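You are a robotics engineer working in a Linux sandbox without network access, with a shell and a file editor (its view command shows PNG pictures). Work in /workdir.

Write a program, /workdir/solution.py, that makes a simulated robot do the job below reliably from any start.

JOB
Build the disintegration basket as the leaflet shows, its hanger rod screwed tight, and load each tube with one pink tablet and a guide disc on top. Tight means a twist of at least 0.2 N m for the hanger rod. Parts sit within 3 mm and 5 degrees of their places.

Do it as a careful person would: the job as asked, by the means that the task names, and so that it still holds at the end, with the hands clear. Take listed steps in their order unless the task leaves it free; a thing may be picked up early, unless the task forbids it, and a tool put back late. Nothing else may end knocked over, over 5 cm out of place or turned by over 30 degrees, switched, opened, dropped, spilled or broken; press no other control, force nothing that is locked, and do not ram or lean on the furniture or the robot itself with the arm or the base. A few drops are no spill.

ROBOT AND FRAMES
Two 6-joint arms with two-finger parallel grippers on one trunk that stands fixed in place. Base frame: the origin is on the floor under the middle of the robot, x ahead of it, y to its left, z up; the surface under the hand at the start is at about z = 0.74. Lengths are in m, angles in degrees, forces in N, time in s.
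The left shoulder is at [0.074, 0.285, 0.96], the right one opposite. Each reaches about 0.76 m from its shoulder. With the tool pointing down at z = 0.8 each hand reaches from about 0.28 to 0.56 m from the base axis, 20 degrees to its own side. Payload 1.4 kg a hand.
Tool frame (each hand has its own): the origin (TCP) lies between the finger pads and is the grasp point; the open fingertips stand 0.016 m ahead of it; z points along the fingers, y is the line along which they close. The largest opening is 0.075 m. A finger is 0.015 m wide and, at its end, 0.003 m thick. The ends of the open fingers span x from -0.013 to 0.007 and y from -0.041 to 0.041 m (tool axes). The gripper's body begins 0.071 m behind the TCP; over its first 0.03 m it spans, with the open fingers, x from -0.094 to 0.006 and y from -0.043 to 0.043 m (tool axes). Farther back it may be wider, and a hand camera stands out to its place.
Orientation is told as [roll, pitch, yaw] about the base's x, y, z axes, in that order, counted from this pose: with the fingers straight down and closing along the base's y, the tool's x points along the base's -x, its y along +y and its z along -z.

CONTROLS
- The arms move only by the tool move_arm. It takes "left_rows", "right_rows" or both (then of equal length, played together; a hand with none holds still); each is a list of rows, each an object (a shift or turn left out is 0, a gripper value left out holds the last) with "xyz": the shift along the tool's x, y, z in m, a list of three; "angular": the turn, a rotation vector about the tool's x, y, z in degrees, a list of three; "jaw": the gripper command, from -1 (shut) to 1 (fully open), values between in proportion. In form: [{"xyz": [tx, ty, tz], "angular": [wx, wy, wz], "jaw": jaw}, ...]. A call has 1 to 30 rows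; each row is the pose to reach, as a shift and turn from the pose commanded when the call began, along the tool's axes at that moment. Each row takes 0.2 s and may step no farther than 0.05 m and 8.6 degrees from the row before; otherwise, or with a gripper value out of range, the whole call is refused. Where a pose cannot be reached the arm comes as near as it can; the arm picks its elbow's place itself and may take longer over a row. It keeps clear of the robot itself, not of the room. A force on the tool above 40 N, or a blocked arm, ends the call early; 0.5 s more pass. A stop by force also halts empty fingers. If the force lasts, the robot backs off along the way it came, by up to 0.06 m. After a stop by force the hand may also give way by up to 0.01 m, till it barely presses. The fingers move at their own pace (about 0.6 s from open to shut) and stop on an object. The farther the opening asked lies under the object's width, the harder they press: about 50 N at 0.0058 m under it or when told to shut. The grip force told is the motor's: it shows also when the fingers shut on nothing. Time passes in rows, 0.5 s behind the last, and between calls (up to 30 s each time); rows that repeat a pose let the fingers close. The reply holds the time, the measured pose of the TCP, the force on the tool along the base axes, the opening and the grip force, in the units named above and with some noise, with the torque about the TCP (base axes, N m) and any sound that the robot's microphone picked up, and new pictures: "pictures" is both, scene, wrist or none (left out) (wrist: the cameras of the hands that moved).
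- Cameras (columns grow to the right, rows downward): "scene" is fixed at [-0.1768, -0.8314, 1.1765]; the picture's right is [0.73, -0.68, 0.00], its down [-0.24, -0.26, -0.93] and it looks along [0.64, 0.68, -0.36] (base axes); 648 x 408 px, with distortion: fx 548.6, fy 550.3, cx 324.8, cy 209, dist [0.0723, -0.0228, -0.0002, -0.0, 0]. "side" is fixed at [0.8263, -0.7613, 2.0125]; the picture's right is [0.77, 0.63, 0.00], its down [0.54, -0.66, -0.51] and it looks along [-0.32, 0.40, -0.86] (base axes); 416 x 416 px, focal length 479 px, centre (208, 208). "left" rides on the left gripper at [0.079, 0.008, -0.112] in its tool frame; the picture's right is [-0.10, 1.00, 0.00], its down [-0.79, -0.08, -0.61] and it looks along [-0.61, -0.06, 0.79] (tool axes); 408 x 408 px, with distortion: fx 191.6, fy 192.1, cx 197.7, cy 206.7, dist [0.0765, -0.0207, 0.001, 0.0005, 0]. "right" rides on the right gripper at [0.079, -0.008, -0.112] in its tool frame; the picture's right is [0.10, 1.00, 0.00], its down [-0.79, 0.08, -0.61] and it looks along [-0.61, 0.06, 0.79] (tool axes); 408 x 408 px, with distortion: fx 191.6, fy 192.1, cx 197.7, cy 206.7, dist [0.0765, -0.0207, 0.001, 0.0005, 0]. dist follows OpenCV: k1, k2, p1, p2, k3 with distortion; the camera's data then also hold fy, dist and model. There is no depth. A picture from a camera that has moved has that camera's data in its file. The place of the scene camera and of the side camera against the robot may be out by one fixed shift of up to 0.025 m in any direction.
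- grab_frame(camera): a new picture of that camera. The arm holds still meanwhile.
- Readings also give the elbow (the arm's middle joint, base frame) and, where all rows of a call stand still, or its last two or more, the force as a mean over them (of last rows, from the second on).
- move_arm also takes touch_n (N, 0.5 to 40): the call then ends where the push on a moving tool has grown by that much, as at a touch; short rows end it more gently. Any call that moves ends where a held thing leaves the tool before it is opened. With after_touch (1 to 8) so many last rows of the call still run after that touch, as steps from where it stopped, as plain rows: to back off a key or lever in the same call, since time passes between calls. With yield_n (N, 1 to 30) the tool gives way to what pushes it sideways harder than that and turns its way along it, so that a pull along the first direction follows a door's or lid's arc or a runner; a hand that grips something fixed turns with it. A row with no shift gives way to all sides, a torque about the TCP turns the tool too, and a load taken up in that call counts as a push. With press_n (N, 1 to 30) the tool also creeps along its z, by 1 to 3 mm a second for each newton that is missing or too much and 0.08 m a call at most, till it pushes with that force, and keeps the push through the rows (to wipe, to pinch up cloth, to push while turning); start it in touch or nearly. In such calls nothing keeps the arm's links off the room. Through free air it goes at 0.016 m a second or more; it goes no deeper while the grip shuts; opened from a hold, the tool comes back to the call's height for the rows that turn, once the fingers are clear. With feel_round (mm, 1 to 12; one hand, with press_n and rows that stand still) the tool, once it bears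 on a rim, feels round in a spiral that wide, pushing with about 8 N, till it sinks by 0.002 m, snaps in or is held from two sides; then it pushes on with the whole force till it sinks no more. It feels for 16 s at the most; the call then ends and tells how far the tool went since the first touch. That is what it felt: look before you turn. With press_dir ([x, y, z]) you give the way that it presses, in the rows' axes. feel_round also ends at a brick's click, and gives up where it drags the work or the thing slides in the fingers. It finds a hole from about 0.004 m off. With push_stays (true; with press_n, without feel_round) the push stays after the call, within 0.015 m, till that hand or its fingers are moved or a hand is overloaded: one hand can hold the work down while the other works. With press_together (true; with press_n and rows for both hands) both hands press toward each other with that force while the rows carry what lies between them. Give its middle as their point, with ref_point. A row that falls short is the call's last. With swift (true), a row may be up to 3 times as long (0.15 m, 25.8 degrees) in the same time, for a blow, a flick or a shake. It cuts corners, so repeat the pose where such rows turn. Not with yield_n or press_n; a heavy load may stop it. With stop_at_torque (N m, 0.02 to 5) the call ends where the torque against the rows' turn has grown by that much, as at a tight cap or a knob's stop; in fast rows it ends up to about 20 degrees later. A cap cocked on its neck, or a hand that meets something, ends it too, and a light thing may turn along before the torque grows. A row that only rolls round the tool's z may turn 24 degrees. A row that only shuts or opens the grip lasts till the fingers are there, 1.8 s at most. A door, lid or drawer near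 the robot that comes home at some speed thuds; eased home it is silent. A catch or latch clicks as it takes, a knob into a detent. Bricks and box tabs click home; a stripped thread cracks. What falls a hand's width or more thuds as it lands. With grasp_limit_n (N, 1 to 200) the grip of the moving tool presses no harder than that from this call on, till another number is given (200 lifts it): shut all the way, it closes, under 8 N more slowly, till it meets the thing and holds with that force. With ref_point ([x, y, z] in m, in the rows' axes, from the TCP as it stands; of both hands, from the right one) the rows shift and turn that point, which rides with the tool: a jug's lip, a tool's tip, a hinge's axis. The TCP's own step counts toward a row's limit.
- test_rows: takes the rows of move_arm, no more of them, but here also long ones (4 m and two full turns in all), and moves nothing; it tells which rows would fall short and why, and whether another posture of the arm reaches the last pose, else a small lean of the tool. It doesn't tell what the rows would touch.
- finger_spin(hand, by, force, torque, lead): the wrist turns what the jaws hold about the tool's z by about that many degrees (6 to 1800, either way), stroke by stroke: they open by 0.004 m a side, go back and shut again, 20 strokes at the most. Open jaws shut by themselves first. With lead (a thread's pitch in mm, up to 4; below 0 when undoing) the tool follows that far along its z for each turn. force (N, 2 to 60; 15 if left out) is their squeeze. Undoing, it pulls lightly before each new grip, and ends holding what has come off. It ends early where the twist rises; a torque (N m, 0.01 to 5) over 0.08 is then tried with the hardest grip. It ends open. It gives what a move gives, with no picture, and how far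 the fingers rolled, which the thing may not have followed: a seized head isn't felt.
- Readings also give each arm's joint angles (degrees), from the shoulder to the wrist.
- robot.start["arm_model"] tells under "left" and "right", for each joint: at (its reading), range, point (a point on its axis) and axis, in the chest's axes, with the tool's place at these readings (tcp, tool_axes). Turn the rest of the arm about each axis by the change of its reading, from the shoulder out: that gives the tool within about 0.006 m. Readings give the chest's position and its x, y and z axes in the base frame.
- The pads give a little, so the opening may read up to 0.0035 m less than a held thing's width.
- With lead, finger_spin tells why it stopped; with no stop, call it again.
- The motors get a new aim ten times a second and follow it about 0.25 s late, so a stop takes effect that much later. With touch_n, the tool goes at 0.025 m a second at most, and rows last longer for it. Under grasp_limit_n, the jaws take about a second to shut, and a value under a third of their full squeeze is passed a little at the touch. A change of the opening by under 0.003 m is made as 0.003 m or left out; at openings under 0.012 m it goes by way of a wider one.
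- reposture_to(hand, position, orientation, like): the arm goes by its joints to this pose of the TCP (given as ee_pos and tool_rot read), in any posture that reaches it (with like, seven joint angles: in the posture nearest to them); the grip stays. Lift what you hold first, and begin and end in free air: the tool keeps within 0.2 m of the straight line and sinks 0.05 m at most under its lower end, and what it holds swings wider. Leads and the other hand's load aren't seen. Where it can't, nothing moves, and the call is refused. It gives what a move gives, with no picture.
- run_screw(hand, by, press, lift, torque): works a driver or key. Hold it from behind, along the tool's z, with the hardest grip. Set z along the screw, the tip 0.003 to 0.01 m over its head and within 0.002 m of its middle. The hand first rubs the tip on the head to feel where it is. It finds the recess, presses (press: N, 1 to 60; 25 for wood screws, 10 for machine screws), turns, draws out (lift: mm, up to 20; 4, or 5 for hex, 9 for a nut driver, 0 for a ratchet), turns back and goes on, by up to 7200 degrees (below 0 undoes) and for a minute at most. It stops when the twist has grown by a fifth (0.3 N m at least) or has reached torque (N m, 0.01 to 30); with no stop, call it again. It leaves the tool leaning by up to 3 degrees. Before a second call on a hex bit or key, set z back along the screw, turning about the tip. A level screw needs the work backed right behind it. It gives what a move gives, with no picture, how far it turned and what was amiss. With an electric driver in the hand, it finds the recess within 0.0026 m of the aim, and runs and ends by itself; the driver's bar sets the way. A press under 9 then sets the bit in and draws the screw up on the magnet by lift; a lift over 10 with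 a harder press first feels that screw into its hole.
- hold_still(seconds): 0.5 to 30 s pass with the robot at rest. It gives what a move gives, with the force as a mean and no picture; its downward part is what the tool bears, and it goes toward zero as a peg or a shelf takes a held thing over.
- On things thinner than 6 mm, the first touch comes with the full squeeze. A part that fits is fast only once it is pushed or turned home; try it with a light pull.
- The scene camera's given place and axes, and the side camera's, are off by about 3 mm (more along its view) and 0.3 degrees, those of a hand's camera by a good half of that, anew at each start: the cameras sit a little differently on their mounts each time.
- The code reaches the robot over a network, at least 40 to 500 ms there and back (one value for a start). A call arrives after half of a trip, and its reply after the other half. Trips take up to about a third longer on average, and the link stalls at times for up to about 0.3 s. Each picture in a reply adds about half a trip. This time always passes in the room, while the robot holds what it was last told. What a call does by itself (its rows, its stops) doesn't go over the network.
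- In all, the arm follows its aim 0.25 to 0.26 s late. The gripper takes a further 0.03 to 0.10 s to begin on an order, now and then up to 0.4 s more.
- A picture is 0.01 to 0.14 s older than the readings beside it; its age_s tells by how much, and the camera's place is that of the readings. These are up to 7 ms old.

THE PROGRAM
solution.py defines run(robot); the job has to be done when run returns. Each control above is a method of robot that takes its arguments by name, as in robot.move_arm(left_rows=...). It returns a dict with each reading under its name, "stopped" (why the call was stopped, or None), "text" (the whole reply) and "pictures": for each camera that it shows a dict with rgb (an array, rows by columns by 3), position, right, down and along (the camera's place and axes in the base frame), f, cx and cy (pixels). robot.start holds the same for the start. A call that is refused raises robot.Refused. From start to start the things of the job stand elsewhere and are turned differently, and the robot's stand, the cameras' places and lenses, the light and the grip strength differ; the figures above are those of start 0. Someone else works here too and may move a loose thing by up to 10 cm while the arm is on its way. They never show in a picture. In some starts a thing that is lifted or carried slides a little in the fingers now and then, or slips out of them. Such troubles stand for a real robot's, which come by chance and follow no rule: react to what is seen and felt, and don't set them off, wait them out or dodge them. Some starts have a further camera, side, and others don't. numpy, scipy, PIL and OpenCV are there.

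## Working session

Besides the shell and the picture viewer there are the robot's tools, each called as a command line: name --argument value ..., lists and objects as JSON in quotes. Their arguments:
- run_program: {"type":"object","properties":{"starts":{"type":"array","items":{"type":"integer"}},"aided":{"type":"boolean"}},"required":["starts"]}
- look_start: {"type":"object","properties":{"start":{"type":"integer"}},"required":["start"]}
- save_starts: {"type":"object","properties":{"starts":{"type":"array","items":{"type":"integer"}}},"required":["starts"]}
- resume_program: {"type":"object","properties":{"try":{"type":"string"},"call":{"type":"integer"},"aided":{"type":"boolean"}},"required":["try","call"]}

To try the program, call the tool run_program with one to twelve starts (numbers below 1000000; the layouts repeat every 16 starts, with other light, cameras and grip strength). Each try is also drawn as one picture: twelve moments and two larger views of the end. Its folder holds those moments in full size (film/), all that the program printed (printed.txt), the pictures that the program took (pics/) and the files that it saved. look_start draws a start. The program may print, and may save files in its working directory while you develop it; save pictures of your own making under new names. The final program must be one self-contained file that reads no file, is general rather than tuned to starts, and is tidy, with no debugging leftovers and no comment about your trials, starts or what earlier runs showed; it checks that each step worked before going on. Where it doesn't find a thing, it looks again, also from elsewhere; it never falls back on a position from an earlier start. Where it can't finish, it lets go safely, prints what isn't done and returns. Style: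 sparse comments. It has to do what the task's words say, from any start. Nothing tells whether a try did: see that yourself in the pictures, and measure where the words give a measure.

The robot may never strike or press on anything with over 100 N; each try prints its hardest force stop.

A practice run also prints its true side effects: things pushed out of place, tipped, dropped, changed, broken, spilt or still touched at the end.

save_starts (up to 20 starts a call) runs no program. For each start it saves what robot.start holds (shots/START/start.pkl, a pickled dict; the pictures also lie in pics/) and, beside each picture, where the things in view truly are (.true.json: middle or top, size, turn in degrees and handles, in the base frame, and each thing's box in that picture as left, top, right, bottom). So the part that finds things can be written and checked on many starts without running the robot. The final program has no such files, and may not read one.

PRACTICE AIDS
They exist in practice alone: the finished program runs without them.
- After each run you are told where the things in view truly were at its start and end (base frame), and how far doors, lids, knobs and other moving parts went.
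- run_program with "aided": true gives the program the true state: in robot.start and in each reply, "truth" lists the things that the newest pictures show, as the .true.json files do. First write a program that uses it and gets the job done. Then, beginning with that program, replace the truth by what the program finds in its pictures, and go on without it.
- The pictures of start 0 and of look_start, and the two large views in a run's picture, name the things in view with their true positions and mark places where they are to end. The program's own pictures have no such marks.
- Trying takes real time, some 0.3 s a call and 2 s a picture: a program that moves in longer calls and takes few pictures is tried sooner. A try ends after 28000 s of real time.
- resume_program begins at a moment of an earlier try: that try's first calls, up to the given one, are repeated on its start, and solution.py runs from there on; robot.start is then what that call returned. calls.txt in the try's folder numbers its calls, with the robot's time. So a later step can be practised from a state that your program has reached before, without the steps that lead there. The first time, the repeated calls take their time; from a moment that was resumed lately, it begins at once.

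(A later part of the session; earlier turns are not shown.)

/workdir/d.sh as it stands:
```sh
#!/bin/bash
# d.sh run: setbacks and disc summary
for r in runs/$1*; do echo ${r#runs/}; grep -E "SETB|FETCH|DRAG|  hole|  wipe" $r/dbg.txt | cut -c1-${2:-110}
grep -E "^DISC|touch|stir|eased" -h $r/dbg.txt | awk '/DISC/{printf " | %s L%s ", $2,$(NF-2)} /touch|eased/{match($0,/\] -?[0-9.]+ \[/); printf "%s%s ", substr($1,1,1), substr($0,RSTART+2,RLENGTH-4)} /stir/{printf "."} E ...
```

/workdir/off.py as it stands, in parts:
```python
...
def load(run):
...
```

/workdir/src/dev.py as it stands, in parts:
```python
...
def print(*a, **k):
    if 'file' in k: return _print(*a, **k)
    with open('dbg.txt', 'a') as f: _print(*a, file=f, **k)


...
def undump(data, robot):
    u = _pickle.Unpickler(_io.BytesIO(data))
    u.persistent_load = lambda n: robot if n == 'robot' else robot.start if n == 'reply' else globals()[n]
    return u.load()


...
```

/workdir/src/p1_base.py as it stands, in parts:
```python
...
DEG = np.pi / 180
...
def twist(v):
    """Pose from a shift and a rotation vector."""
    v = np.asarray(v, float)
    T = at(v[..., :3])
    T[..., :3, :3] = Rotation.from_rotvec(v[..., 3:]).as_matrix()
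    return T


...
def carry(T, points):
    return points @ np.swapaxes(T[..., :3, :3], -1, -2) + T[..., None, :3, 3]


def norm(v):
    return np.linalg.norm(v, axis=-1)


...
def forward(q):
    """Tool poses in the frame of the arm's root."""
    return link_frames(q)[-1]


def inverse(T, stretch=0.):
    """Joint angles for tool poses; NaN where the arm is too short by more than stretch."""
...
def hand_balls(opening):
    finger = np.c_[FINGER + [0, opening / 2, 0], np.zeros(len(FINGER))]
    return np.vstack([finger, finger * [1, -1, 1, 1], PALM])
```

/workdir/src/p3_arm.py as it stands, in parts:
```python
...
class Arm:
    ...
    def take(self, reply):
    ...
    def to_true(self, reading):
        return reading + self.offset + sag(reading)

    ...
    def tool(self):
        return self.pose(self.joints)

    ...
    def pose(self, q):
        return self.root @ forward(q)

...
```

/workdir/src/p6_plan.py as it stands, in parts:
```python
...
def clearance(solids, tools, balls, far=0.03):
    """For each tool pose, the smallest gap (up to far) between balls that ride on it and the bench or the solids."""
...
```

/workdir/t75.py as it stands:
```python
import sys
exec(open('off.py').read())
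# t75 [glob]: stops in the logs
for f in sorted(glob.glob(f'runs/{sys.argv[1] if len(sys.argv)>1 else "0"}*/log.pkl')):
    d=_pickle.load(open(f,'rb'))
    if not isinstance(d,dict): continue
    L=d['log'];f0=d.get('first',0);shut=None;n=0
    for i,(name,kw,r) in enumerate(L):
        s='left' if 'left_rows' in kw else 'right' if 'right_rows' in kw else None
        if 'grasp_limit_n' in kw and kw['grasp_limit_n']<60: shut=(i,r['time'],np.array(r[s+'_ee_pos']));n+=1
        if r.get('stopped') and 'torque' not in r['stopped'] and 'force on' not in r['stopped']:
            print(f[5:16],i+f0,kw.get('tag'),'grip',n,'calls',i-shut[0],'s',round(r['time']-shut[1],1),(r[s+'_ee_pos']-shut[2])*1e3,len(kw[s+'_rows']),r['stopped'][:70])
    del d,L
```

```bash
cd /workdir; ./d.sh 044 | grep -v wipe; grep -c wipe runs/044*/dbg.txt
```

```text
044_start118
 | 2 L30) t3.4 ..e-0.5  | 1 L30) t4.8 ..e-0.9  | 3 L30) t1.2 ..e-0.3  | 0 L35) t1.7 ..e-0.4  | 5 L30) t4.4 ....e2.3  | 4 L30) t5.7 ...e-0.3 
044_start120

044_start121
SETBACK the tablet was missed call 697
 | 3 L0) t5.1 ..e-0.4  | 2 L30) t4.1 ..e-0.1  | 0 L0) t4.3 ....e-1.3  | 1 L0) t7.5 ....e-1.3  | 4 L10) t4.4 ......t5.5 ......e1.4  | 5 L15) t3.6 .....e-0.7 
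044_start122
 | 2 L30) t4.2 ..e0.3  | 3 L0) t4.8 ....e0.9  | 1 L30) t2.5 ...e-0.5  | 0 L30) t2.5 ..e-0.5  | 4 L15) t4.7 ..e0.2  | 5 L20) t4.9 ......t4.2 ..e0.1 
044_start123
FETCH tube [531.6   72.56 752.88] ('right', 5.4, 22, 19) call 322
SETBACK the left arm was stopped: stopped in row 20 (left hand): the force on the tool passed its limit at 40 
SETBACK out of reach call 430
SETBACK out of reach call 430
SETBACK out of reach call 430
SETBACK out of reach call 430
SETBACK out of reach call 430
SETBACK out of reach call 430
SETBACK out of reach call 430

044_start124
SETBACK the tube is not in its place call 175
SETBACK the tube is not in its place call 313
SETBACK out of reach call 428
SETBACK the tube is not in its place call 589
SETBACK the tube is not in its place call 702
FETCH tube [187.08 274.24 752.38] ('left', 9.1, 32, 9) call 736
SETBACK the tube is not where it was call 738
SETBACK no tube is in sight call 772
SETBACK no tube is in sight call 806

runs/044_start118/dbg.txt:0
runs/044_start120/dbg.txt:0
runs/044_start121/dbg.txt:0
runs/044_start122/dbg.txt:0
runs/044_start123/dbg.txt:0
runs/044_start124/dbg.txt:0
```

```bash
cd /workdir; ls runs/044_start120; cat runs/044_start120/printed.txt | tail; tail -12 runs/044_start120/dbg.txt | cut -c1-200; tail -3 runs/044_start120/calls.txt | cut -c1-200; free -m; df -h /workdir | tail -1; echo; grep -v -E "glide|DUMP|  slid|  load|lower plate" runs/044_start123/dbg.txt | awk '/^TUBE/{p=1} p' | cut -c1-150 | head -130
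```

```text
calls.txt
dbg.txt
film
film.png
pics
printed.txt
solution.py
  go left 4 -8 -8 [327.  -8. 928.] [ -59.   27.   85.   68.  -39. -109.]
  go left 1 -42 -17 [380.  53. 930.] [-47.   7. 119.  18. -35. -50.]
  go left 1 -14 -10 [483. 111. 930.] [-20.  11. 123. -10.  16.  18.]
  go left 1 4 -3 [490.  53. 916.] [-17.  52.  52.  71.  52.  72.]
  go left 2 -20 -8 [382.  59. 939.] [-44.  26.  83.  69.  -3.  97.]
calibration 22 [2.9 0.9 1.5 1.7 1.1 1.8 1.8 1.4 1.3 1.6 3.3 3.7 1.3 0.8 4.5 2.  1.3 1.9 2.4 1.3 2.  1.5] [ 0.49 -0.06 -0.  ] [array([-0.1 ,  0.36, -0.12,  0.47, -0.7 , -1.95]), array([-0.15,  0.18, -0
  rim 0 0.1 True
  rim 1 0.16 True
  rim 2 0.14 True
  rim 3 0.12 True
  rim 4 0.09 True
  rim 5 0.12 True
36 125.8 s move_arm
37 130.8 s move_arm
38 131.7 s move_arm
               total        used        free      shared  buff/cache   available
Mem:            3984         372        3323          13         530        3611
Swap:              0           0           0
/dev/vda        252G   13G   70G  15% /

TUBE 4 [338.24 -28.94 779.  ] ('right', 3.2, True, 35, 35) call 41
  go left 1 -75 -25 [ 224.  400. 1000.] [ 30.  -6. 106.  80.   0.   0.]
  go right 1 4 0 [335. -32. 848.] [ 46.  12. 128.   6.   2.   6.]
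  sight tube 0.6 58 [0.02 0.01 0.02] 3.0
  sight tube 0.66 58 [-0.25  0.06 -0.18] 2.9
  tips 56.576088857632925 [ 0.1  -0.59 -0.01]
  width 0.025 21.4
  go right 1 -57 -19 [525. -86. 923.] [24. 31. 83. 31. -3. -3.]
  enter [0. 0. 0.] [ 0.42 -0.63 -7.28]
  sunk 7.0
  tube 1.0 24 [ 0.16  0.73 -0.32] [-0.  0. -0.]
TUBE 5 [409.04  38.1  778.91] ('right', 4.8, True, 30, 30) call 91
  go right 3 4 0 [405.  35. 848.] [45. 33. 95. 22.  2.  5.]
  sight tube 0.62 58 [ 0.17 -0.11  0.05] 1.5
  sight tube 0.67 59 [-0.58  0.3  -0.25] 1.8
  tips 57.044293498331115 [ 0.35 -0.42  0.26]
  width 0.0253 21.1
  go right 9 0 0 [529. -57. 924.] [ 24.  50.  48.  64. -25. -51.]
  enter [0. 0. 0.] [-0.62  0.17 -6.84]
  sunk 6.9
  tube 1.0 24 [-0.1   0.27 -0.41] [-0.  0. -0.]
TUBE 0 [474.76  32.34 778.85] ('left', 3.4, True, 35, 35) call 123
  go right 1 0 0 [ 243. -400. 1000.] [-29.  -5. 105.  81.   1.   1.]
  go left 1 2 0 [470.  35. 848.] [-33.  34.  95.  16.  -2.  -2.]
  sight tube 0.69 57 [-0.53  0.29 -0.59] 3.8
  sight tube 0.63 55 [-0.33  0.05 -0.4 ] 3.4
  tips 56.85248390213398 [-0.33  0.16  0.29]
  width 0.0248 21.1
  go left 4 0 0 [499. -34. 922.] [-37.  44.  61.  40.  -4.  -5.]
  enter [0. 0. 0.] [ 0.18  0.36 -6.92]
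  sunk 6.8
  tube 1.0 24 [-0.01  0.81 -0.97] [-0.  0. -0.]
TUBE 3 [540.72  41.29 778.86] ('right', 3.3, True, 35, 35) call 158
  go left 1 1 0 [ 224.  400. 1000.] [ 30.  -6. 106.  80.   0.   0.]
  go right 2 0 0 [537.  38. 848.] [35. 53. 64. 29. -3. -3.]
  sight tube 0.58 50 [-0.84  0.01 -0.61] 2.7
  sight tube 0.63 56 [ 0.78 -0.69  0.16] 2.9
  tips 56.3378794572989 [ 0.15 -0.02 -0.24]
  width 0.0248 21.6
  go right 17 0 0 [ 498. -101.  921.] [24. 24. 94. 28. -3. -4.]
  enter [0. 0. 0.] [ 0.71  0.2  -6.52]
  sunk 6.5
  tube 1.0 24 [ 0.01  1.06 -0.35] [-0.  0. -0.]
TUBE 1 [626.34 254.56 778.91] ('left', 5.3, True, 35, 35) call 194
  go right 1 1 0 [ 243. -400. 1000.] [-29.  -5. 105.  81.   1.   1.]
  go left 1 0 0 [621. 254. 848.] [-5. 51. 67. 28. -3. -4.]
  sight tube 0.72 69 [-0.63  1.   -0.64] 3.4
  sight tube 0.61 57 [-0.17 -0.11 -0.21] 3.4
  tips 56.471979201839154 [-0.82  0.82 -0.1 ]
  width 0.0251 21.3
  go left 6 0 0 [470. -53. 921.] [-45.  54.  42.  62. -28. -49.]
  enter [0. 0. 0.] [ 0.   -0.23 -6.83]
  sunk 6.5
  tube 0.88 21 [-0.38 -0.4  -1.11] [-0.  0. -0.]
TUBE 2 [621.4    8.4  778.84] ('left', 6.4, True, 40, 40) call 228
  go left 6 4 0 [616.  11. 857.] [-27.  66.  38.  36.   2.   3.]
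  sight tube 0.56 54 [1.02 0.34 0.68] 5.1
  sight tube 0.56 54 [-0.45  0.44 -0.83] 3.5
  tips 65.27532676484621 [ 0.64  0.35 -1.09]
  width 0.025 21.5
  go left 7 5 0 [474. -79. 931.] [-39.  44.  61.  38.  14.  17.]
  enter [0. 0. 0.] [ 0.1   0.22 -7.01]
  sunk 7.0
  tube 0.92 22 [-0.62  0.04 -0.87] [-0. -0.  0.]
  go left 1 -75 -25 [302. 368. 980.] [15.  7. 98. 75.  0.  0.]
  go left 1 -75 -25 [305. 246. 980.] [-12.   7.  98.  75.   0.   0.]
  go left 1 -9 -3 [244. 126. 980.] [-42.   7.  98.  75.   0.   0.]
  go left 1 -8 -3 [362. -11. 980.] [-45.  35.  58.  72.   0.   0.]
  go left 1 -75 -25 [439.  94. 980.] [-28.  35.  58.  72.   0.   0.]
  go left 1 -75 -25 [484. 224. 980.] [-10.  35.  58.  72.   0.   0.]
  go left 1 -75 -25 [484. 377. 980.] [10. 35. 58. 72.  0.  0.]
  go left 1 -75 -25 [ 224.  400. 1000.] [ 30.  -6. 106.  80.   0.   0.]
  go right 1 -75 -25 [ 321. -368.  980.] [-15.   8.  97.  76.   0.   0.]
  go right 1 -75 -25 [ 324. -246.  980.] [12.  8. 97. 76. -0. -0.]
  go right 1 -65 -22 [ 263. -126.  980.] [41.  8. 97. 76. -1. -1.]
  go right 1 -65 -22 [381.  11. 980.] [45. 36. 57. 73. -1. -0.]
  go right 1 -75 -25 [458. -94. 980.] [28. 37. 57. 73. -1. -0.]
  go right 1 -75 -25 [ 503. -224.  980.] [10. 37. 57. 73. -0. -0.]
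  go right 1 -75 -25 [ 503. -377.  980.] [-10.  37.  57.  73.   0.   0.]
  rim 0 0.1 False
  rim 1 0.16 False
  rim 2 0.92 False
  rim 3 0.94 False
  rim 4 0.98 False
  rim 5 0.05 False
tube [(0.76, 532, 72, 751), (0.62, 331, 53, 754)]
top plate [(0.97, 403, 282, 749), (0.16, 645, -91, 749)]
rod [(0.84, 571, -231, 760), (0.44, 802, -364, 761), (0.39, 361, -256, 759)]
tablet [(0.93, 643, -57, 743), (0.89, 452, -152, 744), (0.87, 395, -101, 744), (0.86, 291, 54, 744), (0.8, 469, -294, 743), (0.78, 476, -409, 742)]
disc [(0.96, 400, -426, 758), (0.95, 395, -380, 758), (0.93, 405, -473, 758), (0.93, 380, -243, 759), (0.87, 385, -289, 759), (0.83, 389, -335, 759), 
  go right 1 -75 -25 [ 259. -300.  950.] [ -0.   7. 109.  80.  -0.  -0.]
  go right 1 -41 -14 [ 234. -205.  950.] [ 30.   7. 109.  80.  -1.  -1.]
  go right 1 -37 -14 [241. -55. 980.] [54. 17. 86. 78. -1. -1.]
  go right 1 -38 -13 [437. 108. 970.] [48. 49. 42. 58. -1.  0.]
  go right 1 -75 -25 [525.   7. 970.] [34. 49. 42. 58. -1.  0.]
  go right 1 -75 -25 [ 586. -112.  970.] [20. 49. 42. 58. -1.  0.]
  go right 1 -75 -25 [ 618. -262.  970.] [ 4. 49. 42. 58. -0.  0.]
  go right 1 -75 -25 [ 603. -433.  970.] [-14.  49.  42.  58.   0.  -0.]
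  go right 1 -75 -25 [ 243. -400. 1000.] [-29.  -5. 105.  81.   1.   1.]
  go left 1 -75 -25 [241. 300. 950.] [  0.   6. 110.  79.   0.   0.]
  go left 1 0 0 [215. 205. 950.] [-30.   6. 110.  79.   0.   0.]
  go left 25 14 0 [223.  55. 980.] [-55.  16.  87.  77.   0.   0.]
  go left 1 0 0 [ 419. -108.  970.] [-48.  47.  44.  57.   0.  -0.]
  go left 1 -75 -25 [507.  -7. 970.] [-34.  47.  44.  57.   0.  -0.]
  go left 1 -75 -25 [567. 112. 970.] [-20.  47.  44.  57.   0.  -0.]
  go left 1 -75 -25 [599. 262. 970.] [-4. 47. 44. 57.  0. -0.]
  go left 1 -75 -25 [584. 433. 970.] [14. 47. 44. 57.  0. -0.]
tube [(0.63, 532, 73, 752), (0.59, 331, 53, 753)]
top plate [(0.92, 402, 282, 749), (0.18, 311, 89, 747)]
rod [(0.84, 572, -231, 759), (0.42, 362, -275, 760), (0.3, 349, -462, 760), (0.27, 835, -370, 761), (0.27, 241, 137, 759)]
tablet [(0.93, 395, -101, 744), (0.92, 291, 54, 745), (0.87, 452, -152, 743), (0.79, 469, -294, 745), (0.78, 643, -58, 743), (0.75, 476, -409, 743)]
disc [(0.89, 389, -335, 758), (0.86, 380, -243, 759), (0.84, 404, -473, 758), (0.83, 385, -289, 759), (0.74, 398, -426, 758), (0.74, 393, -380, 759), 
TUBE 0 [531.6   72.56 752.88] None call 322
FETCH tube [531.6   72.56 752.88] ('right', 5.4, 22, 19) call 322
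  go left 1 -75 -25 [ 224.  400. 1000.] [ 30.  -6. 106.  80.   0.   0.]
  go right 5 -4 -1 [502.  73. 798.] [39. 67. 44. 48.  4. 46.]
  sight tube 0.78 51 [ 0.53 -0.14  0.55] 0.4
  sight tube 0.7 49 [-0.58 -0.52 -0.79] 0.1
  tips 32.6609912576225 [ 0.15 -0.44  0.38]
  width 0.0251 21.6
  go right 11 4 -5 [ 311. -170.  798.] [ 27.  10. 141.  11.  -4.  -2.]
TUBE 0 [330.9   52.88 753.11] ('left', 6.1, True, 39, 50) call 348
  go right 1 -1 -1 [ 243. -400. 1000.] [-29.  -5. 105.  81.   1.   1.]
  go left 1 -10 -3 [312.  26. 796.] [-65.  58.  78.  66. -33.  54.]
  sight tube 0.66 63 [-1.    0.7   0.07] 2.2
  sight tube 0.54 52 [ 0.53 -0.57 -0.07] 1.8
  tips 26.7002086322286 [-0.04  0.04 -0.38]
  width 0.0248 21.2
  go left 2 -14 -10 [499. -33. 921.] [-36.  32.  89.   9.   4.   3.]
  enter [0. 0. 0.] [ 1.07 -0.99 24.18]
```

```bash
cd /workdir; cat > t93.py <<'EOF'
exec(open('off.py').read())
# tube positions over time: print when a seated tube leaves
d=_pickle.load(open(glob.glob(f'runs/{sys.argv[1]}/log.pkl')[0],'rb'));L=d['log']
prev=None
for i,(n,kw,r) in enumerate(L):
    T=[t for t in r.get('truth',[]) if t['name']=='basket tube']
    if not T: continue
    s=sorted((round(t['centre'][0]*1e3),round(t['centre'][1]*1e3),round(t['centre'][2]*1e3),t['tilt']) for t in T if norm(np.array(t['centre'][:2])-eval(sys.argv[2]))<0.12 and t['centre'][2]<0.83)
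    key=[(round(x/4),round(y/4),round(z/4)) for x,y,z,_ in s]
    if key!=prev and int(sys.argv[3])<=i<=int(sys.argv[4]): print(i,kw.get('tag'),s)
    prev=key
EOF
python t93.py 044_start123 "[0.5,-0.06]" 150 300 | cut -c1-220; python t75.py 044 | cut -c1-200
```

```text
150 low [(502, -29, 807, 1), (526, -44, 799, 0), (527, -75, 799, 0), (535, 50, 779, 0)]
151 low [(500, -29, 803, 1), (526, -44, 799, 0), (527, -75, 799, 0), (535, 50, 779, 0)]
152 low [(500, -29, 801, 1), (526, -44, 799, 0), (527, -75, 799, 0), (535, 50, 779, 0)]
174 at [(500, -29, 799, 0), (526, -44, 799, 0), (527, -75, 799, 0), (534, 48, 807, 1)]
175 gate [(500, -29, 799, 0), (526, -44, 799, 0), (527, -75, 799, 0)]
178 low [(500, -90, 829, 1), (500, -29, 799, 0), (526, -44, 799, 0), (527, -75, 799, 0)]
179 low [(499, -90, 818, 1), (500, -29, 799, 0), (526, -44, 799, 0), (527, -75, 799, 0)]
180 low [(500, -90, 813, 1), (500, -29, 799, 0), (526, -44, 799, 0), (527, -75, 799, 0)]
181 low [(500, -29, 799, 0), (501, -90, 809, 1), (526, -44, 799, 0), (527, -75, 799, 0)]
182 low [(500, -90, 808, 1), (500, -29, 799, 0), (526, -44, 799, 0), (527, -75, 799, 0)]
186 low [(499, -89, 805, 1), (500, -29, 799, 0), (526, -44, 799, 0), (527, -75, 799, 0)]
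188 low [(499, -90, 801, 1), (500, -29, 799, 0), (526, -44, 799, 0), (527, -75, 799, 0)]
212 low [(473, -45, 820, 1), (500, -90, 799, 0), (500, -29, 799, 0), (526, -44, 799, 0), (527, -75, 799, 0)]
213 low [(473, -43, 813, 1), (500, -90, 799, 0), (500, -29, 799, 0), (526, -44, 799, 0), (527, -75, 799, 0)]
214 low [(474, -43, 810, 1), (500, -90, 799, 0), (500, -29, 799, 0), (526, -44, 799, 0), (527, -75, 799, 0)]
216 low [(475, -44, 810, 1), (500, -90, 799, 0), (500, -29, 799, 0), (526, -44, 799, 0), (527, -75, 799, 0)]
217 low [(474, -43, 809, 1), (500, -90, 799, 0), (500, -29, 799, 0), (526, -44, 799, 0), (527, -75, 799, 0)]
221 low [(473, -44, 801, 1), (500, -90, 799, 0), (500, -29, 799, 0), (526, -44, 799, 0), (527, -75, 799, 0)]
242 gate [(491, -64, 790, 117), (500, -90, 799, 0), (527, -75, 799, 0)]
244 low [(493, -66, 790, 114), (501, -91, 799, 0), (527, -75, 799, 0)]
245 low [(494, -66, 790, 116), (502, -92, 799, 3), (528, -77, 799, 3)]
246 low [(494, -67, 790, 116), (503, -92, 800, 5), (529, -78, 800, 5)]
248 low [(494, -67, 790, 120), (501, -92, 799, 3), (530, -80, 800, 8)]
252 low [(470, -92, 828, 4), (494, -67, 790, 120), (501, -93, 799, 4), (530, -80, 800, 10)]
253 low [(470, -93, 828, 3), (495, -68, 790, 120), (502, -94, 800, 5), (531, -81, 800, 11)]
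254 low [(469, -93, 827, 4), (495, -67, 790, 121), (501, -93, 800, 4), (531, -81, 800, 12)]
255 low [(464, -91, 821, 5), (498, -67, 796, 134), (501, -94, 800, 6), (531, -81, 800, 12)]
257 low [(461, -95, 806, 3), (485, -78, 801, 161), (504, -98, 800, 13), (527, -75, 799, 0)]
259 low [(461, -95, 807, 2), (485, -77, 801, 161), (504, -96, 800, 11), (527, -75, 799, 0)]
260 low [(460, -95, 809, 1), (487, -74, 802, 158), (502, -95, 800, 8), (527, -75, 799, 0)]
261 low [(460, -95, 811, 1), (489, -72, 802, 155), (502, -94, 800, 6), (528, -75, 799, 1)]
262 low [(460, -95, 810, 1), (488, -73, 802, 157), (500, -95, 800, 7), (527, -75, 799, 0)]
264 low [(460, -95, 811, 1), (489, -72, 802, 155), (502, -94, 800, 6), (528, -76, 799, 2)]
268 low [(463, -96, 814, 1), (493, -68, 801, 147), (501, -93, 799, 3), (530, -77, 800, 5)]
269 low [(479, -78, 806, 3), (494, -38, 780, 90), (501, -91, 799, 0), (527, -75, 799, 0)]
270 low [(482, -70, 806, 4), (494, -38, 780, 90), (501, -91, 799, 0), (527, -75, 799, 0)]
271 low [(476, -73, 806, 3), (494, -38, 780, 90), (501, -91, 799, 0), (527, -75, 799, 0)]
272 low [(474, -74, 808, 2), (494, -38, 780, 90), (501, -91, 799, 0), (527, -75, 799, 0)]
273 low [(474, -77, 808, 2), (494, -38, 780, 90), (501, -91, 799, 0), (527, -75, 799, 0)]
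275 low [(475, -78, 813, 1), (494, -38, 780, 90), (501, -91, 799, 0), (527, -75, 799, 0)]
277 low [(474, -77, 810, 1), (494, -38, 780, 90), (501, -91, 799, 0), (527, -75, 799, 0)]
279 low [(475, -77, 805, 1), (494, -38, 780, 90), (501, -91, 799, 0), (527, -75, 799, 0)]
281 low [(473, -75, 801, 1), (494, -38, 780, 90), (501, -90, 799, 0), (527, -75, 799, 0)]
```

```bash
cd /workdir; cat > t94.py <<'EOF'
exec(open('off.py').read())
d=_pickle.load(open(glob.glob(f'runs/{sys.argv[1]}/log.pkl')[0],'rb'));L=d['log']
for i in range(int(sys.argv[2]),int(sys.argv[3])):
    n,kw,r=L[i];s='left' if 'left_rows' in kw or kw.get('camera')=='left' else 'right'
    T=[(round(t['centre'][0]*1e3),round(t['centre'][1]*1e3),round(t['centre'][2]*1e3)) for t in r.get('truth',[]) if t['name']=='basket tube']
    print(i,kw.get('tag'),s[0],len(kw.get(s+'_rows',[])),r.get('time'),(np.array(r.get(s+'_ee_pos',[]))*1e3).round(),r.get(s+'_wrist_force'),r.get('sound',''),T if r.get('pictures') else '', r.get('stopped') or '')
EOF
python t94.py 044_start123 224 244 | cut -c1-260
```

```text
224 low l 2 471.2 [471. -37. 829.] [-1.6, 1.5, 0.7]   
225 rim l 0 None [] None  [(473, -45, 800), (617, 18, 779), (527, -75, 799), (526, -44, 799), (500, -90, 799), (500, -29, 799)] 
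226 rim l 4 473.3 [472. -38. 829.] [-0.8, 0.7, 0.1]   
227 rim l 5 475.0 [470. -35. 859.] [0.1, 0.1, -2.3]   
228 out l 0 None [] None  [(473, -45, 799), (617, 18, 779), (527, -75, 799), (526, -44, 799), (500, -90, 799), (500, -29, 799)] 
229 hover l 17 479.8 [616.  24. 852.] [-2.2, 1.4, 0.3]  [(473, -45, 799), (617, 18, 779), (527, -75, 799), (526, -44, 799), (500, -90, 799), (500, -29, 799)] 
230 hover l 3 481.2 [617.  22. 846.] [-1.4, 0.6, 0.8]   
231 hover l 3 482.4 [615.  23. 825.] [-0.2, 0.8, 0.6]   
232 hover l 2 483.5 [615.  22. 823.] [-1.3, 1.4, 0.8]   
233 at l 0 None [] None  [(473, -45, 799), (617, 18, 779), (527, -75, 799), (526, -44, 799), (500, -90, 799), (500, -29, 799)] 
234 at l 8 486.0 [616.  24. 821.] [-1.2, 0.3, 0.2]   
235 at l 8 488.3 [616.  26. 820.] [8.0, -4.1, 0.2]   
236 at l 2 489.4 [617.  26. 820.] [0.5, -0.6, 0.5]   
237 at l 2 490.4 [617.  27. 815.] [-2.7, 1.0, 0.9]   
238 at l 2 491.5 [617.  25. 814.] [-1.8, 1.2, -0.1]   
239 at l 0 None [] None  [(473, -45, 799), (617, 18, 779), (527, -75, 799), (526, -44, 799), (500, -90, 799), (500, -29, 799)] 
240 at l 6 494.2 [618.  24. 814.] [-1.5, 0.5, 0.4]   
241 at l 7 496.2 [617.  24. 846.] [3.9, -2.2, 0.3]   
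242 gate l 18 500.6 [475. -65. 920.] [-7.4, 6.6, -3.0]  [(340, 48, 753), (473, -76, 886), (527, -75, 799), (491, -64, 790), (500, -90, 799), (526, 80, 753)] 
243 low l 4 502.5 [474. -66. 899.] [-6.7, 7.1, -2.1]   
```

```bash
cd /workdir; sed -n 40,200p off.py | grep -A14 -E "^def (lazy|state)"; ls runs/044_start123 | head -30 | tr '\n' ' '; cat > t95.py <<'EOF'
exec(open('off.py').read())
d=_pickle.load(open(glob.glob(f'runs/044_start123/log.pkl')[0],'rb'));L=d['log']
class R: start=L[228][2] if 'time' in L[228][2] else L[227][2]
job=undump(open('runs/044_start123/st228.pkl','rb').read(),R)
arm=job.arms[0]
n,kw,r=L[242];r0=L[241][2];print(r0['left_joint angles'],r['left_joint angles'],r['text'][-300:])
# the last aim: end row maps to the goal
arm.take(r0);T0=forward(arm.reading)
solids=[s for t in job.fitted for s in t.solids]
for row in kw['left_rows']:
    T=T0@twist(np.r_[row['xyz'],np.array(row['angular'])*DEG]);q=arm.to_true(inverse(T));tool=arm.pose(q)
    hb=hand_balls(0.025);low=(carry(tool,hb[:,:3])[:,2]-hb[:,3]).min()
    print((tool[:3,3]*1e3).round(),(q/DEG).round(1),round(low*1e3),round(clearance(solids,tool[None],hb,0.2)[0]*1e3))
EOF
python t95.py
```

```text
def state(run,call=None):
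    fs=glob.glob(f'/workdir/runs/{run}*/st*.pkl');f=max(fs,key=lambda f:int(f.split('/st')[-1][:-4])) if call is None else [f for f in fs if f.endswith(f'/st{call}.pkl')][-1]
    class R: start={}
    return undump(open(f,'rb').read(),R)
def replay(run):
    """job at the end, and the views of the run with its calibration"""
    job=state(run);d=_pickle.load(open(glob.glob(f'/workdir/runs/{run}*/log.pkl')[-1],'rb'));V=[]
    for i,(name,kw,rep) in enumerate(d['log']):
        for a in job.arms:
            if a.side+'_width' in rep: a.take(rep)
            rows=kw.get(a.side+'_rows')
            if rows and kw.get('pictures'): a.slack=0.
            if i and a.side in (rep.get('pictures') or {}):
                v=View(a,rep['pictures'][a.side]);v.tag=kw.get('tag');v.i=i+d.get('first',0);v.rep=rep;V.append(v)
    return job,V,d
--
def lazy(run):
    """job, log and a generator of views"""
    job=state(run);d=_pickle.load(open(glob.glob(f'/workdir/runs/{run}*/log.pkl')[-1],'rb'))
    def gen(lo=0,hi=1e9,tags=None):
        for i,(name,kw,rep) in enumerate(d['log']):
            for a in job.arms:
                if a.side+'_width' in rep: a.take(rep)
                if kw.get(a.side+'_rows') and kw.get('pictures'): a.slack=0.
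                c=i+d.get('first',0)
                if i and a.side in (rep.get('pictures') or {}) and lo<=c<=hi and (tags is None or kw.get('tag') in tags):
                    v=View(a,rep['pictures'][a.side]);v.tag=kw.get('tag');v.i=c;v.rep=rep;yield v
    return job,gen,d
calls.txt dbg.txt film film.png log.pkl pics printed.txt solution.py st123.pkl st158.pkl st194.pkl st228.pkl st287.pkl st322.pkl st348.pkl st41.pkl st430.pkl st91.pkl [26.3, 69.9, 0.0, 29.9, 45.1, 89.2, -2.9] [39.0, 43.8, 0.0, 61.7, 41.1, 77.7, -17.5] _width: 0.0318
right_finger_force: 0.0
right_joint angles: [-28.8, -6.1, 0.0, 105.7, 77.8, 89.4, -1.1]
right_elbow: [0.053, -0.2958, 1.222]
left joints allow a turn about the tool's z of: [100.0, -140.0]
chest position: [0.0, 0.0, 0.96]
chest axes: [[1.0, 0.0, 0.0], [0.0, 1.0, 0.0], [0.0, 0.0, 1.0]]
[620.  12. 867.] [-26.4  68.   31.3  40.3   2.4   2.7] 851 79
[623.  10. 895.] [-26.4  65.4  31.5  40.3   2.4   2.7] 879 97
[626.   9. 935.] [-26.4  61.6  31.6  40.2   2.5   2.7] 920 122
[625.   8. 972.] [-26.5  58.   32.   40.1   2.6   2.8] 957 150
[608.  -7. 966.] [-28.2  56.2  35.7  39.8   4.    4.7] 951 132
[583. -27. 958.] [-30.5  53.7  41.2  39.2   6.1   7.4] 942 110
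[560. -41. 950.] [-32.4  51.5  45.8  38.7   7.9   9.7] 935 98
[542. -51. 945.] [-33.9  49.9  49.2  38.4   9.2  11.3] 929 92
[527. -58. 941.] [-35.1  48.5  52.1  38.1  10.3  12.7] 925 87
[513. -64. 937.] [-36.1  47.4  54.6  37.8  11.2  13.9] 921 84
[501. -69. 934.] [-37.   46.3  56.8  37.5  12.   15. ] 918 81
[491. -72. 931.] [-37.8  45.4  58.7  37.3  12.7  15.9] 915 78
[482. -75. 928.] [-38.5  44.7  60.3  37.1  13.3  16.7] 912 76
[477. -73. 927.] [-38.3  44.   61.8  37.   14.7  18.2] 910 74
[477. -73. 927.] [-38.3  44.   61.8  37.   14.7  18.2] 910 74
[475. -76. 926.] [-38.7  44.   61.8  37.   14.3  17.8] 910 74
[473. -78. 926.] [-39.1  44.   61.8  37.   13.9  17.4] 910 74
[473. -78. 926.] [-39.1  44.   61.8  37.   13.9  17.4] 910 74
```

```bash
cd /workdir; grep -v -E "glide|DUMP|  slid|  load|lower plate|tips|width|sight|^top|^rod|^tablet|^disc|1 -75 -25|980\.\]|970\.\]|950\.\]" runs/044_start124/dbg.txt | awk '/^TUBE/{p=1} p' | cut -c1-130 | head -64; python t93.py 044_start124 "[0.45,-0.11]" 100 180 | cut -c1-200 | tail -22
```

```text
TUBE 4 [322.68 -36.   778.79] ('right', 3.1, True, 35, 35) call 39
  go right 1 4 0 [319. -39. 848.] [ 46.  10. 130.   6.   3.   5.]
  go right 1 -26 -10 [ 465. -122.  921.] [ 24.  18. 102.  26.   2.   3.]
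  enter [0. 0. 0.] [-0.25  0.03 -6.12]
  sunk 5.9
  tube 0.62 15 [ 0.35 -0.13 -0.42] [ 0. -0. -0.]
TUBE 5 [ 292.34 -109.49  778.84] ('right', 3.9, True, 10, 10) call 76
  go right 4 5 0 [ 291. -110.  849.] [ 39.  14. 119.  38.  -1.  -1.]
  go right 2 2 0 [470. -92. 923.] [ 28.  47.  51.  77.  -8. -52.]
  enter [0. 0. 0.] [-0.29  1.36 -5.07]
  sunk 5.0
  tube 1.0 18 [ 0.73 -0.1  -0.31] [-0.  0.  0.]
TUBE 0 [366.27  54.82 778.82] ('left', 3.3, True, 35, 35) call 106
  go right 1 0 0 [ 233. -401. 1000.] [-29.  -5. 105.  81.   1.   1.]
  go left 1 3 0 [362.  58. 848.] [-38.  13. 126.   7.   1.   1.]
  go left 1 3 0 [439. -71. 921.] [-46.  37.  72.  37.  -9. -14.]
  enter [0. 0. 0.] [ 1.34 -0.64 -7.4 ]
  sunk 7.4
  tube 0.96 23 [-0.37  0.21 -0.84] [ 0. -0. -0.]
TUBE 1 [252.75  11.91 778.98] ('right', 3.3, True, 30, 30) call 137
  go left 1 3 0 [ 234.  400. 1000.] [ 30.  -5. 105.  81.   0.   0.]
  go right 1 2 0 [252.   7. 849.] [ 55.  13. 124.  16. -13. -22.]
  go right 2 5 1 [414. -91. 923.] [ 31.  15. 104.  32.   0.   0.]
  enter [0. 0. 0.] [-0.11  0.29 -9.63]
  sunk 9.8
  tube 0.25 6 [1.47 0.5  0.63] [-0.  0.  0.]
SETBACK the tube is not in its place call 175
  rim 0 0.89 False
  rim 1 0.15 True
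  rim 2 0.18 True
  rim 3 0.14 True
  rim 4 1.0 False
  rim 5 0.9 False
tube [(0.7, 533, 39, 786), (0.59, 538, 231, 751)]
tube [(0.65, 533, 38, 786), (0.58, 537, 231, 752)]
TUBE 1 [533.1   38.46 786.8 ] ('right', 3.3, True, 35, 35) call 211
  go right 1 2 0 [529.  36. 856.] [36. 52. 62. 31.  3.  5.]
  go right 6 4 0 [413. -92. 920.] [ 31.  11. 111.  24.   0.   0.]
  enter [0. 0. 0.] [24.78 11.77 24.93]
  sunk -24.6
  enter [-0.  0.  0.] [-0.19 -0.65 -9.12]
  sunk 9.2
  tube 0.29 7 [ 1.82 -0.79  1.41] [0. 0. 0.]
SETBACK the tube is not in its place call 313
  rim 0 0.19 False
  rim 1 0.26 True
  rim 2 0.17 True
  rim 3 0.15 True
  rim 4 1.0 False
  rim 5 1.0 False
tube [(0.62, 297, -125, 752), (0.55, 537, 231, 753), (0.22, 189, 320, 783), (0.2, 189, 288, 783), (0.19, 665, -297, 781)]
tube [(0.55, 296, -125, 752), (0.53, 537, 231, 753)]
TUBE 1 [ 296.41 -124.69  752.5 ] ('right', 8.4, True, 21, 70) call 346
  go right 4 -7 -4 [ 312. -123.  796.] [28. 47. 90. 63. -8. 20.]
  go right 11 4 0 [406. -99. 905.] [ 25.   3. 151. -42. -14.  -6.]
  enter [0. 0. 0.] [ 9.49  2.18 21.82]
  sunk -21.9
SETBACK out of reach call 428
  go right 51 6 0 [ 276. -179. 1023.] [ -2.  -4. 112.  71. -45.  21.]
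  rim 0 0.24 True
  rim 1 0.19 True
  rim 2 0.12 True
  rim 3 0.12 True
  rim 4 1.0 False
100 low [(476, -93, 799, 1), (478, -125, 799, 0)]
104 rim [(476, -94, 799, 0), (478, -125, 799, 0)]
125 low [(450, -80, 820, 1), (477, -95, 799, 0), (478, -125, 799, 0)]
126 low [(449, -80, 815, 1), (477, -95, 799, 0), (478, -125, 799, 0)]
127 low [(449, -79, 810, 1), (477, -95, 799, 0), (478, -125, 799, 0)]
129 low [(449, -78, 804, 1), (477, -95, 799, 0), (478, -125, 799, 0)]
131 low [(450, -79, 801, 1), (477, -95, 799, 0), (478, -125, 799, 0)]
154 low [(425, -95, 829, 2), (450, -80, 799, 0), (477, -95, 799, 0), (478, -125, 799, 0)]
155 low [(424, -95, 818, 2), (450, -80, 799, 0), (477, -95, 799, 0), (478, -125, 799, 0)]
156 low [(424, -95, 812, 2), (450, -80, 799, 0), (477, -95, 799, 0), (478, -125, 799, 0)]
157 low [(424, -95, 808, 2), (450, -80, 799, 0), (477, -95, 799, 0), (478, -125, 799, 0)]
158 low [(425, -93, 809, 2), (450, -80, 799, 0), (477, -95, 799, 0), (478, -125, 799, 0)]
159 low [(423, -94, 808, 2), (450, -80, 799, 0), (477, -95, 799, 0), (478, -125, 799, 0)]
163 low [(423, -98, 819, 10), (450, -80, 799, 0), (477, -95, 799, 0), (478, -125, 799, 0)]
167 low [(422, -96, 815, 10), (450, -80, 799, 0), (477, -95, 799, 0), (478, -125, 799, 0)]
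168 low [(422, -96, 812, 10), (450, -80, 799, 0), (477, -95, 799, 0), (478, -125, 799, 0)]
170 low [(422, -96, 809, 10), (450, -80, 799, 0), (477, -95, 799, 0), (478, -125, 799, 0)]
173 rim [(422, -96, 805, 11), (450, -80, 799, 0), (477, -95, 799, 0), (478, -125, 799, 0)]
```

```bash
cd /workdir; awk '/call 137/,/call 175/' runs/044_start124/dbg.txt | cut -c1-150 | sed -n '14,80p'; python t94.py 044_start124 152 177 | cut -c1-250
```

```text
   glide [-2.9  -4.02 -6.09 -0.74  0.46 -0.04] lead [-2.95 -0.31 -2.03  0.    0.    0.  ] 0.19 [0.3, 0.8, -1.7] 
  go right 2 5 1 [414. -91. 923.] [ 31.  15. 104.  32.   0.   0.]
  slid 26 28 [0.78 0.1  1.03] [ 0.46 -1.58 -0.26]
  load [26.    0.43] [0.76 0.13 0.92] [ 0.44 -1.54 -0.24]
  lower plate 0.9 157 [0.19 0.13 0.25] [-0.04  0.03  0.02]
   glide [ 0.91 -0.35  1.66 -0.05  0.04  0.21] lead [ 1.86  0.05  1.13  0.   -0.    0.  ] 0.0 [-2.5, 0.5, -0.9] 
   glide [ 1.81 -0.6   1.36 -0.13 -0.   -0.04] lead [ 0.36  1.71 -0.11  0.   -0.    0.  ] 0.3 [0.3, -0.1, 0.5] 
   glide [ 0.39 -0.34  0.33 -0.07  0.05  0.01] lead [-1.    2.15 -1.13  0.    0.    0.  ] 0.3 [1.2, 0.1, 2.1] 
   glide [ 0.01 -0.45  0.32 -0.07  0.06  0.01] lead [-1.3   2.41 -1.38  0.    0.    0.  ] 0.3 [0.2, -1.5, 1.8] 
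   glide [-0.18 -0.63 -0.1  -0.13  0.14  0.01] lead [-1.31  2.75 -1.62  0.    0.    0.  ] 0.3 [-0.3, -0.3, 0.0] 
   glide [ 0.87  1.67  1.3   0.05  0.03 -0.05] lead [-1.18  3.23 -1.54  0.    0.    0.  ] 0.3 [-0.1, -0.3, 0.2] 
   glide [-0.34  1.07 -0.2   0.05  0.03  0.07] lead [-1.    0.58 -2.52  0.    0.    0.  ] 0.08 [0.0, 0.1, 0.5] 
   glide [-0.66  0.21 -0.7  -0.08  0.06  0.11] lead [-0.53 -0.59 -2.37  0.    0.    0.  ] 0.0 [-0.1, 0.7, 1.2] 
   glide [ 0.12  0.21  0.8  -0.01 -0.02  0.21] lead [-0.03 -0.75 -1.84  0.    0.    0.  ] 0.0 [0.5, 0.6, 1.5] 
  slid 23 36 [  2.96   2.5  -11.85] [-0.8  -8.76  0.37]
  load [36.    0.51] [  2.96   2.5  -11.85] [-0.8  -8.76  0.37]
  lower plate 0.86 150 [-0.02  0.45 -0.28] [0.07 0.02 0.05]
   glide [ 0.56 -2.09 -0.76  0.12 -0.02 -0.3 ] lead [-0.12 -0.9  -2.44  0.    0.    0.  ] 0.17 [-0.5, -1.1, 0.6] 
   glide [ 1.38 -0.15  0.94  0.31 -0.13 -0.29] lead [-0.9   1.27 -1.88  0.    0.    0.  ] 0.3 [0.4, -0.7, 1.3] 
   glide [ 0.37 -0.15 -0.16  0.25 -0.05 -0.29] lead [-1.93  1.38 -2.58  0.    0.    0.  ] 0.3 [-0.5, 0.2, 1.4] 
  slid 32 35 [  3.2    2.38 -13.05] [-0.53 -6.51  0.23]
  load [32.    0.45] [ 0.01 -0.05 -0.04] [ 0.18  0.04 -0.04]
  lower plate 0.85 150 [ 0.57 -0.26 -0.18] [-0.05  0.06 -0.03]
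   glide [-0.48  0.17 -0.51  0.18 -0.15 -0.23] lead [-2.2   1.49 -2.46  0.    0.    0.  ] 0.3 [-0.8, 0.2, 0.7] 
   glide [-0.73 -0.06 -0.91  0.12 -0.07 -0.29] lead [-2.2   1.49 -2.46  0.    0.    0.  ] 0.26 [1.6, 1.0, 1.1] 
   glide [-0.55  0.05 -0.81  0.12 -0.07 -0.25] lead [-2.2   1.49 -2.46  0.    0.    0.  ] 0.22 [-0.9, 0.4, 0.7] 
   glide [-0.43  0.12 -0.52  0.12 -0.06 -0.26] lead [-2.2   1.49 -2.46  0.    0.    0.  ] 0.23 [-0.2, 0.0, -0.1] 
   glide [-0.11  0.29 -0.63  0.12 -0.06 -0.26] lead [-2.2   1.49 -2.46  0.    0.    0.  ] 0.23 [-0.5, -0.3, 1.0] 
  enter [0. 0. 0.] [-0.11  0.29 -9.63]
  slid 32 38 [  4.26   3.02 -15.07] [-0.22 -8.12  0.21]
  load [32.    0.44] [ 0.09  0.1  -0.16] [ 0.   -0.19  0.01]
  sunk 9.8
   glide [-1.15 -0.38 -5.47 -0.21  0.44  0.01] lead [-1.32  1.78 -0.52 -0.    0.    0.  ] 0.25 [0.1, -0.4, -1.0] 
  tube 0.25 6 [1.47 0.5  0.63] [-0.  0.  0.]
SETBACK the tube is not in its place call 175
152 gate r 17 346.2 [421. -94. 925.] [-2.4, -1.2, -1.2]  [(545, 225, 753), (477, -95, 799), (478, -125, 799), (422, -94, 888), (540, 33, 787), (450, -80, 799)] 
153 low r 4 348.3 [424. -94. 897.] [-2.5, 0.5, -0.9]   
154 low r 5 350.2 [424. -92. 866.] [0.3, -0.1, 0.5]   
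155 low r 3 351.7 [422. -92. 854.] [1.2, 0.1, 2.1]   
156 low r 2 353.1 [422. -92. 850.] [0.2, -1.5, 1.8]   
157 low r 2 354.5 [422. -92. 845.] [-0.3, -0.3, 0.0]   
158 low r 8 357.1 [423. -90. 846.] [-0.1, -0.3, 0.2]   
159 low r 8 359.6 [422. -92. 845.] [0.0, 0.1, 0.5]   
160 low r 8 362.1 [422. -93. 844.] [-0.1, 0.7, 1.2]   
161 low r 8 364.6 [423. -94. 846.] [0.5, 0.6, 1.5]   
162 low r 0 None [] None  [(545, 225, 753), (477, -95, 799), (478, -125, 799), (424, -95, 809), (540, 33, 787), (450, -80, 799)] 
163 low r 13 369.0 [425. -93. 856.] [-0.5, -1.1, 0.6]   
164 low r 8 371.5 [425. -91. 857.] [0.4, -0.7, 1.3]   
165 low r 8 374.1 [424. -91. 856.] [-0.5, 0.2, 1.4]   
166 low r 0 None [] None  [(545, 225, 753), (477, -95, 799), (478, -125, 799), (422, -96, 819), (540, 33, 787), (450, -80, 799)] 
167 low r 2 376.6 [424. -91. 852.] [-0.8, 0.2, 0.7]   
168 low r 2 378.0 [424. -91. 849.] [1.6, 1.0, 1.1]   
169 low r 2 379.4 [424. -91. 847.] [-0.9, 0.4, 0.7]   
170 low r 2 380.8 [425. -91. 846.] [-0.2, 0.0, -0.1]   
171 low r 2 382.2 [425. -91. 844.] [-0.5, -0.3, 1.0]   
172 rim r 0 None [] None  [(545, 225, 753), (477, -95, 799), (478, -125, 799), (422, -96, 807), (540, 33, 787), (450, -80, 799)] 
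173 rim r 4 385.1 [424. -91. 842.] [0.6, 0.8, 1.1]   
174 rim r 5 387.0 [423. -92. 876.] [0.1, -0.4, -1.0]   
175 out r 0 None [] None  [(545, 225, 753), (477, -95, 799), (478, -125, 799), (422, -96, 805), (540, 33, 787), (450, -80, 799)] 
176 out r 4 389.4 [422. -92. 904.] [-0.5, -1.1, -1.0]   
```

```bash
cd /workdir; for f in runs/0[34]*/dbg.txt; do awk -v r=${f:5:12} '/^(TUBE|TOP|ROD|TABLET|DISC|FETCH)/{k=$1; c=$NF} /^  slid/{ if ($3 > 1.25*$2+5) print r, k, c, $0}' $f; done | cut -c1-120; cat runs/0[34]*/dbg.txt | grep -c "^  slid"; grep -A12 "^def crop" off.py
```

```text
030_start48/ TUBE 148   slid 13 31 [ 2.38 -0.06  6.46] [ 0.57  2.45 -0.58]
030_start49/ TUBE 157   slid 8 36 [ 7.47 -0.09 12.42] [ 0.42 -1.05 -0.29]
030_start49/ TUBE 199   slid 15 41 [2.94 0.46 7.12] [-0.09  0.95  0.06]
030_start49/ ROD 255   slid 89 117 [ 4.53  0.07 12.98] [ 0.01  1.62 -0.01]
034_start39/ TUBE 187   slid 21 36 [ 2.48 -0.07 -2.82] [ 0.44  6.86 -0.4 ]
034_start39/ TUBE 315   slid 11 32 [ 7.03  1.13 -5.87] [-0.87  8.49  0.4 ]
034_start39/ TUBE 367   slid 25 37 [ 3.14  0.21 -4.37] [ 0.41  5.93 -0.35]
034_start39/ TUBE 367   slid 17 34 [ 2.83 -0.02 -3.06] [-0.01 11.05  0.  ]
034_start41/ TUBE 259   slid 23 36 [ 2.45 -0.64 16.41] [ 0.28 -5.99 -0.54]
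034_start41/ TUBE 300   slid 27 44 [-2.9  -0.61  5.88] [-0.24  1.87  0.29]
035_start42/ TUBE 112   slid 27 40 [ 2.42 -0.11  2.32] [ 0.05  0.49 -0.02]
035_start42/ ROD 294   slid 75 106 [-2.6   0.68  4.24] [-0.39 -2.65  0.3 ]
035_start69/ TUBE 175   slid 25 38 [-2.61  0.26 13.18] [-0.23  1.44  0.17]
035_start69/ TUBE 289   slid 26 39 [-4.13 -0.   10.14] [ 0.27  7.06 -0.21]
035_start69/ TUBE 289   slid 26 39 [-2.1   0.45  4.68] [-0.39  5.98  0.16]
035_start69/ TUBE 289   slid 31 47 [-1.82  0.86 14.08] [-0.81 -0.55  0.83]
035_start69/ TUBE 289   slid 29 43 [-7.8   0.53  1.27] [-0.42  2.62  0.84]
035_start69/ TUBE 289   slid 22 40 [6.23 0.12 7.7 ] [-0.1  -0.6   0.04]
035_start69/ TUBE 662   slid 22 39 [ 2.88 -0.11  2.25] [ 0.12  1.19 -0.22]
035_start69/ TUBE 750   slid 5 35 [ 8.4   0.59 13.75] [-0.38 -2.85  0.29]
036_start85/ TUBE 320   slid 29 42 [ 0.04 -0.12 -3.47] [-0.16 -0.3   0.11]
039_start44/ TUBE 239   slid 30 44 [ 0.71  0.07 -0.74] [-0.06 -0.19  0.21]
039_start47/ TUBE 143   slid 14 32 [ 0.36  0.23 -5.42] [-0.   -0.38  0.06]
039_start47/ FETCH 384   slid 25 43 [ 0.08 -1.47 -7.56] [ 0.58  0.77 -1.14]
039_start47/ TUBE 432   slid 13 31 [ -1.43   0.98 -16.75] [-1.1  -8.59  1.58]
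040_start46/ ROD 307   slid 64 91 [ 0.84  0.55 -0.57] [-0.59 -5.52  0.38]
040_start63/ TUBE 233   slid 22 44 [-0.31 -0.95 -7.82] [ 0.2  -0.21 -0.9 ]
040_start67/ ROD 293   slid 80 106 [0.47 0.49 0.43] [-0.03 -7.34 -0.1 ]
043_start114 TUBE 254   slid 18 34 [-9.62  4.28 -0.5 ] [ 0.57 16.53 -1.17]
044_start121 ROD 336   slid 82 108 [0.74 0.53 0.3 ] [ 0.25 -5.33 -0.11]
044_start124 TUBE 137   slid 23 36 [  2.96   2.5  -11.85] [-0.8  -8.76  0.37]
044_start124 TUBE 346   slid 21 36 [ -1.54  -4.33 -28.88] [ 1.07 -0.13  0.36]
044_start124 TUBE 473   slid 13 24 [  2.3   -3.91 -16.67] [-0.57  6.87 -0.35]
044_start124 TUBE 473   slid 15 24 [  5.86  -5.64 -16.9 ] [0.53 8.3  0.73]
044_start124 TUBE 473   slid 6 22 [-7.06  8.42  2.89] [ 0.16 -8.43 -0.2 ]
044_start124 TUBE 473   slid 15 29 [ 3.58 -5.8  -8.28] [-0.59  5.41 -0.41]
1257
def crop(v,p,size=(96,96),S=5,gain=1.3,fits=()):
    u=v.pixel(np.array(p)[None])[0].round();w,h=size
    im=cv2.resize(cv2.getRectSubPix(v.rgb,size,(float(u[0])+.5,float(u[1])+.5)),None,fx=S,fy=S,interpolation=cv2.INTER_CUBIC)*gain
    for (shape,T),c in zip(fits,[(255,0,0),(255,255,0),(0,255,0),(255,0,255)]):
        for pts in shape(carry(inv(T),v.eye[None])[0]).values():
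            for q in (v.pixel(carry(T,pts[0]))-u+[w/2-1,h/2-1]+.5)*S: cv2.circle(im,tuple(q.round().astype(int).tolist()),1,c,-1)
    cv2.putText(im,f'{getattr(v,"i","")} {getattr(v,"tag","")}',(3,14),0,.5,(255,255,0),1)
    return im
def surveyed(run):
    """job with the first stock-taking's views"""
    job,V,d=replay(run)
    n=min(int(f.split('/st')[-1][:-4]) for f in glob.glob(f'/workdir/runs/{run}*/st*.pkl'))
    return state(run,n),[v for v in V if v.i<=n],d
```

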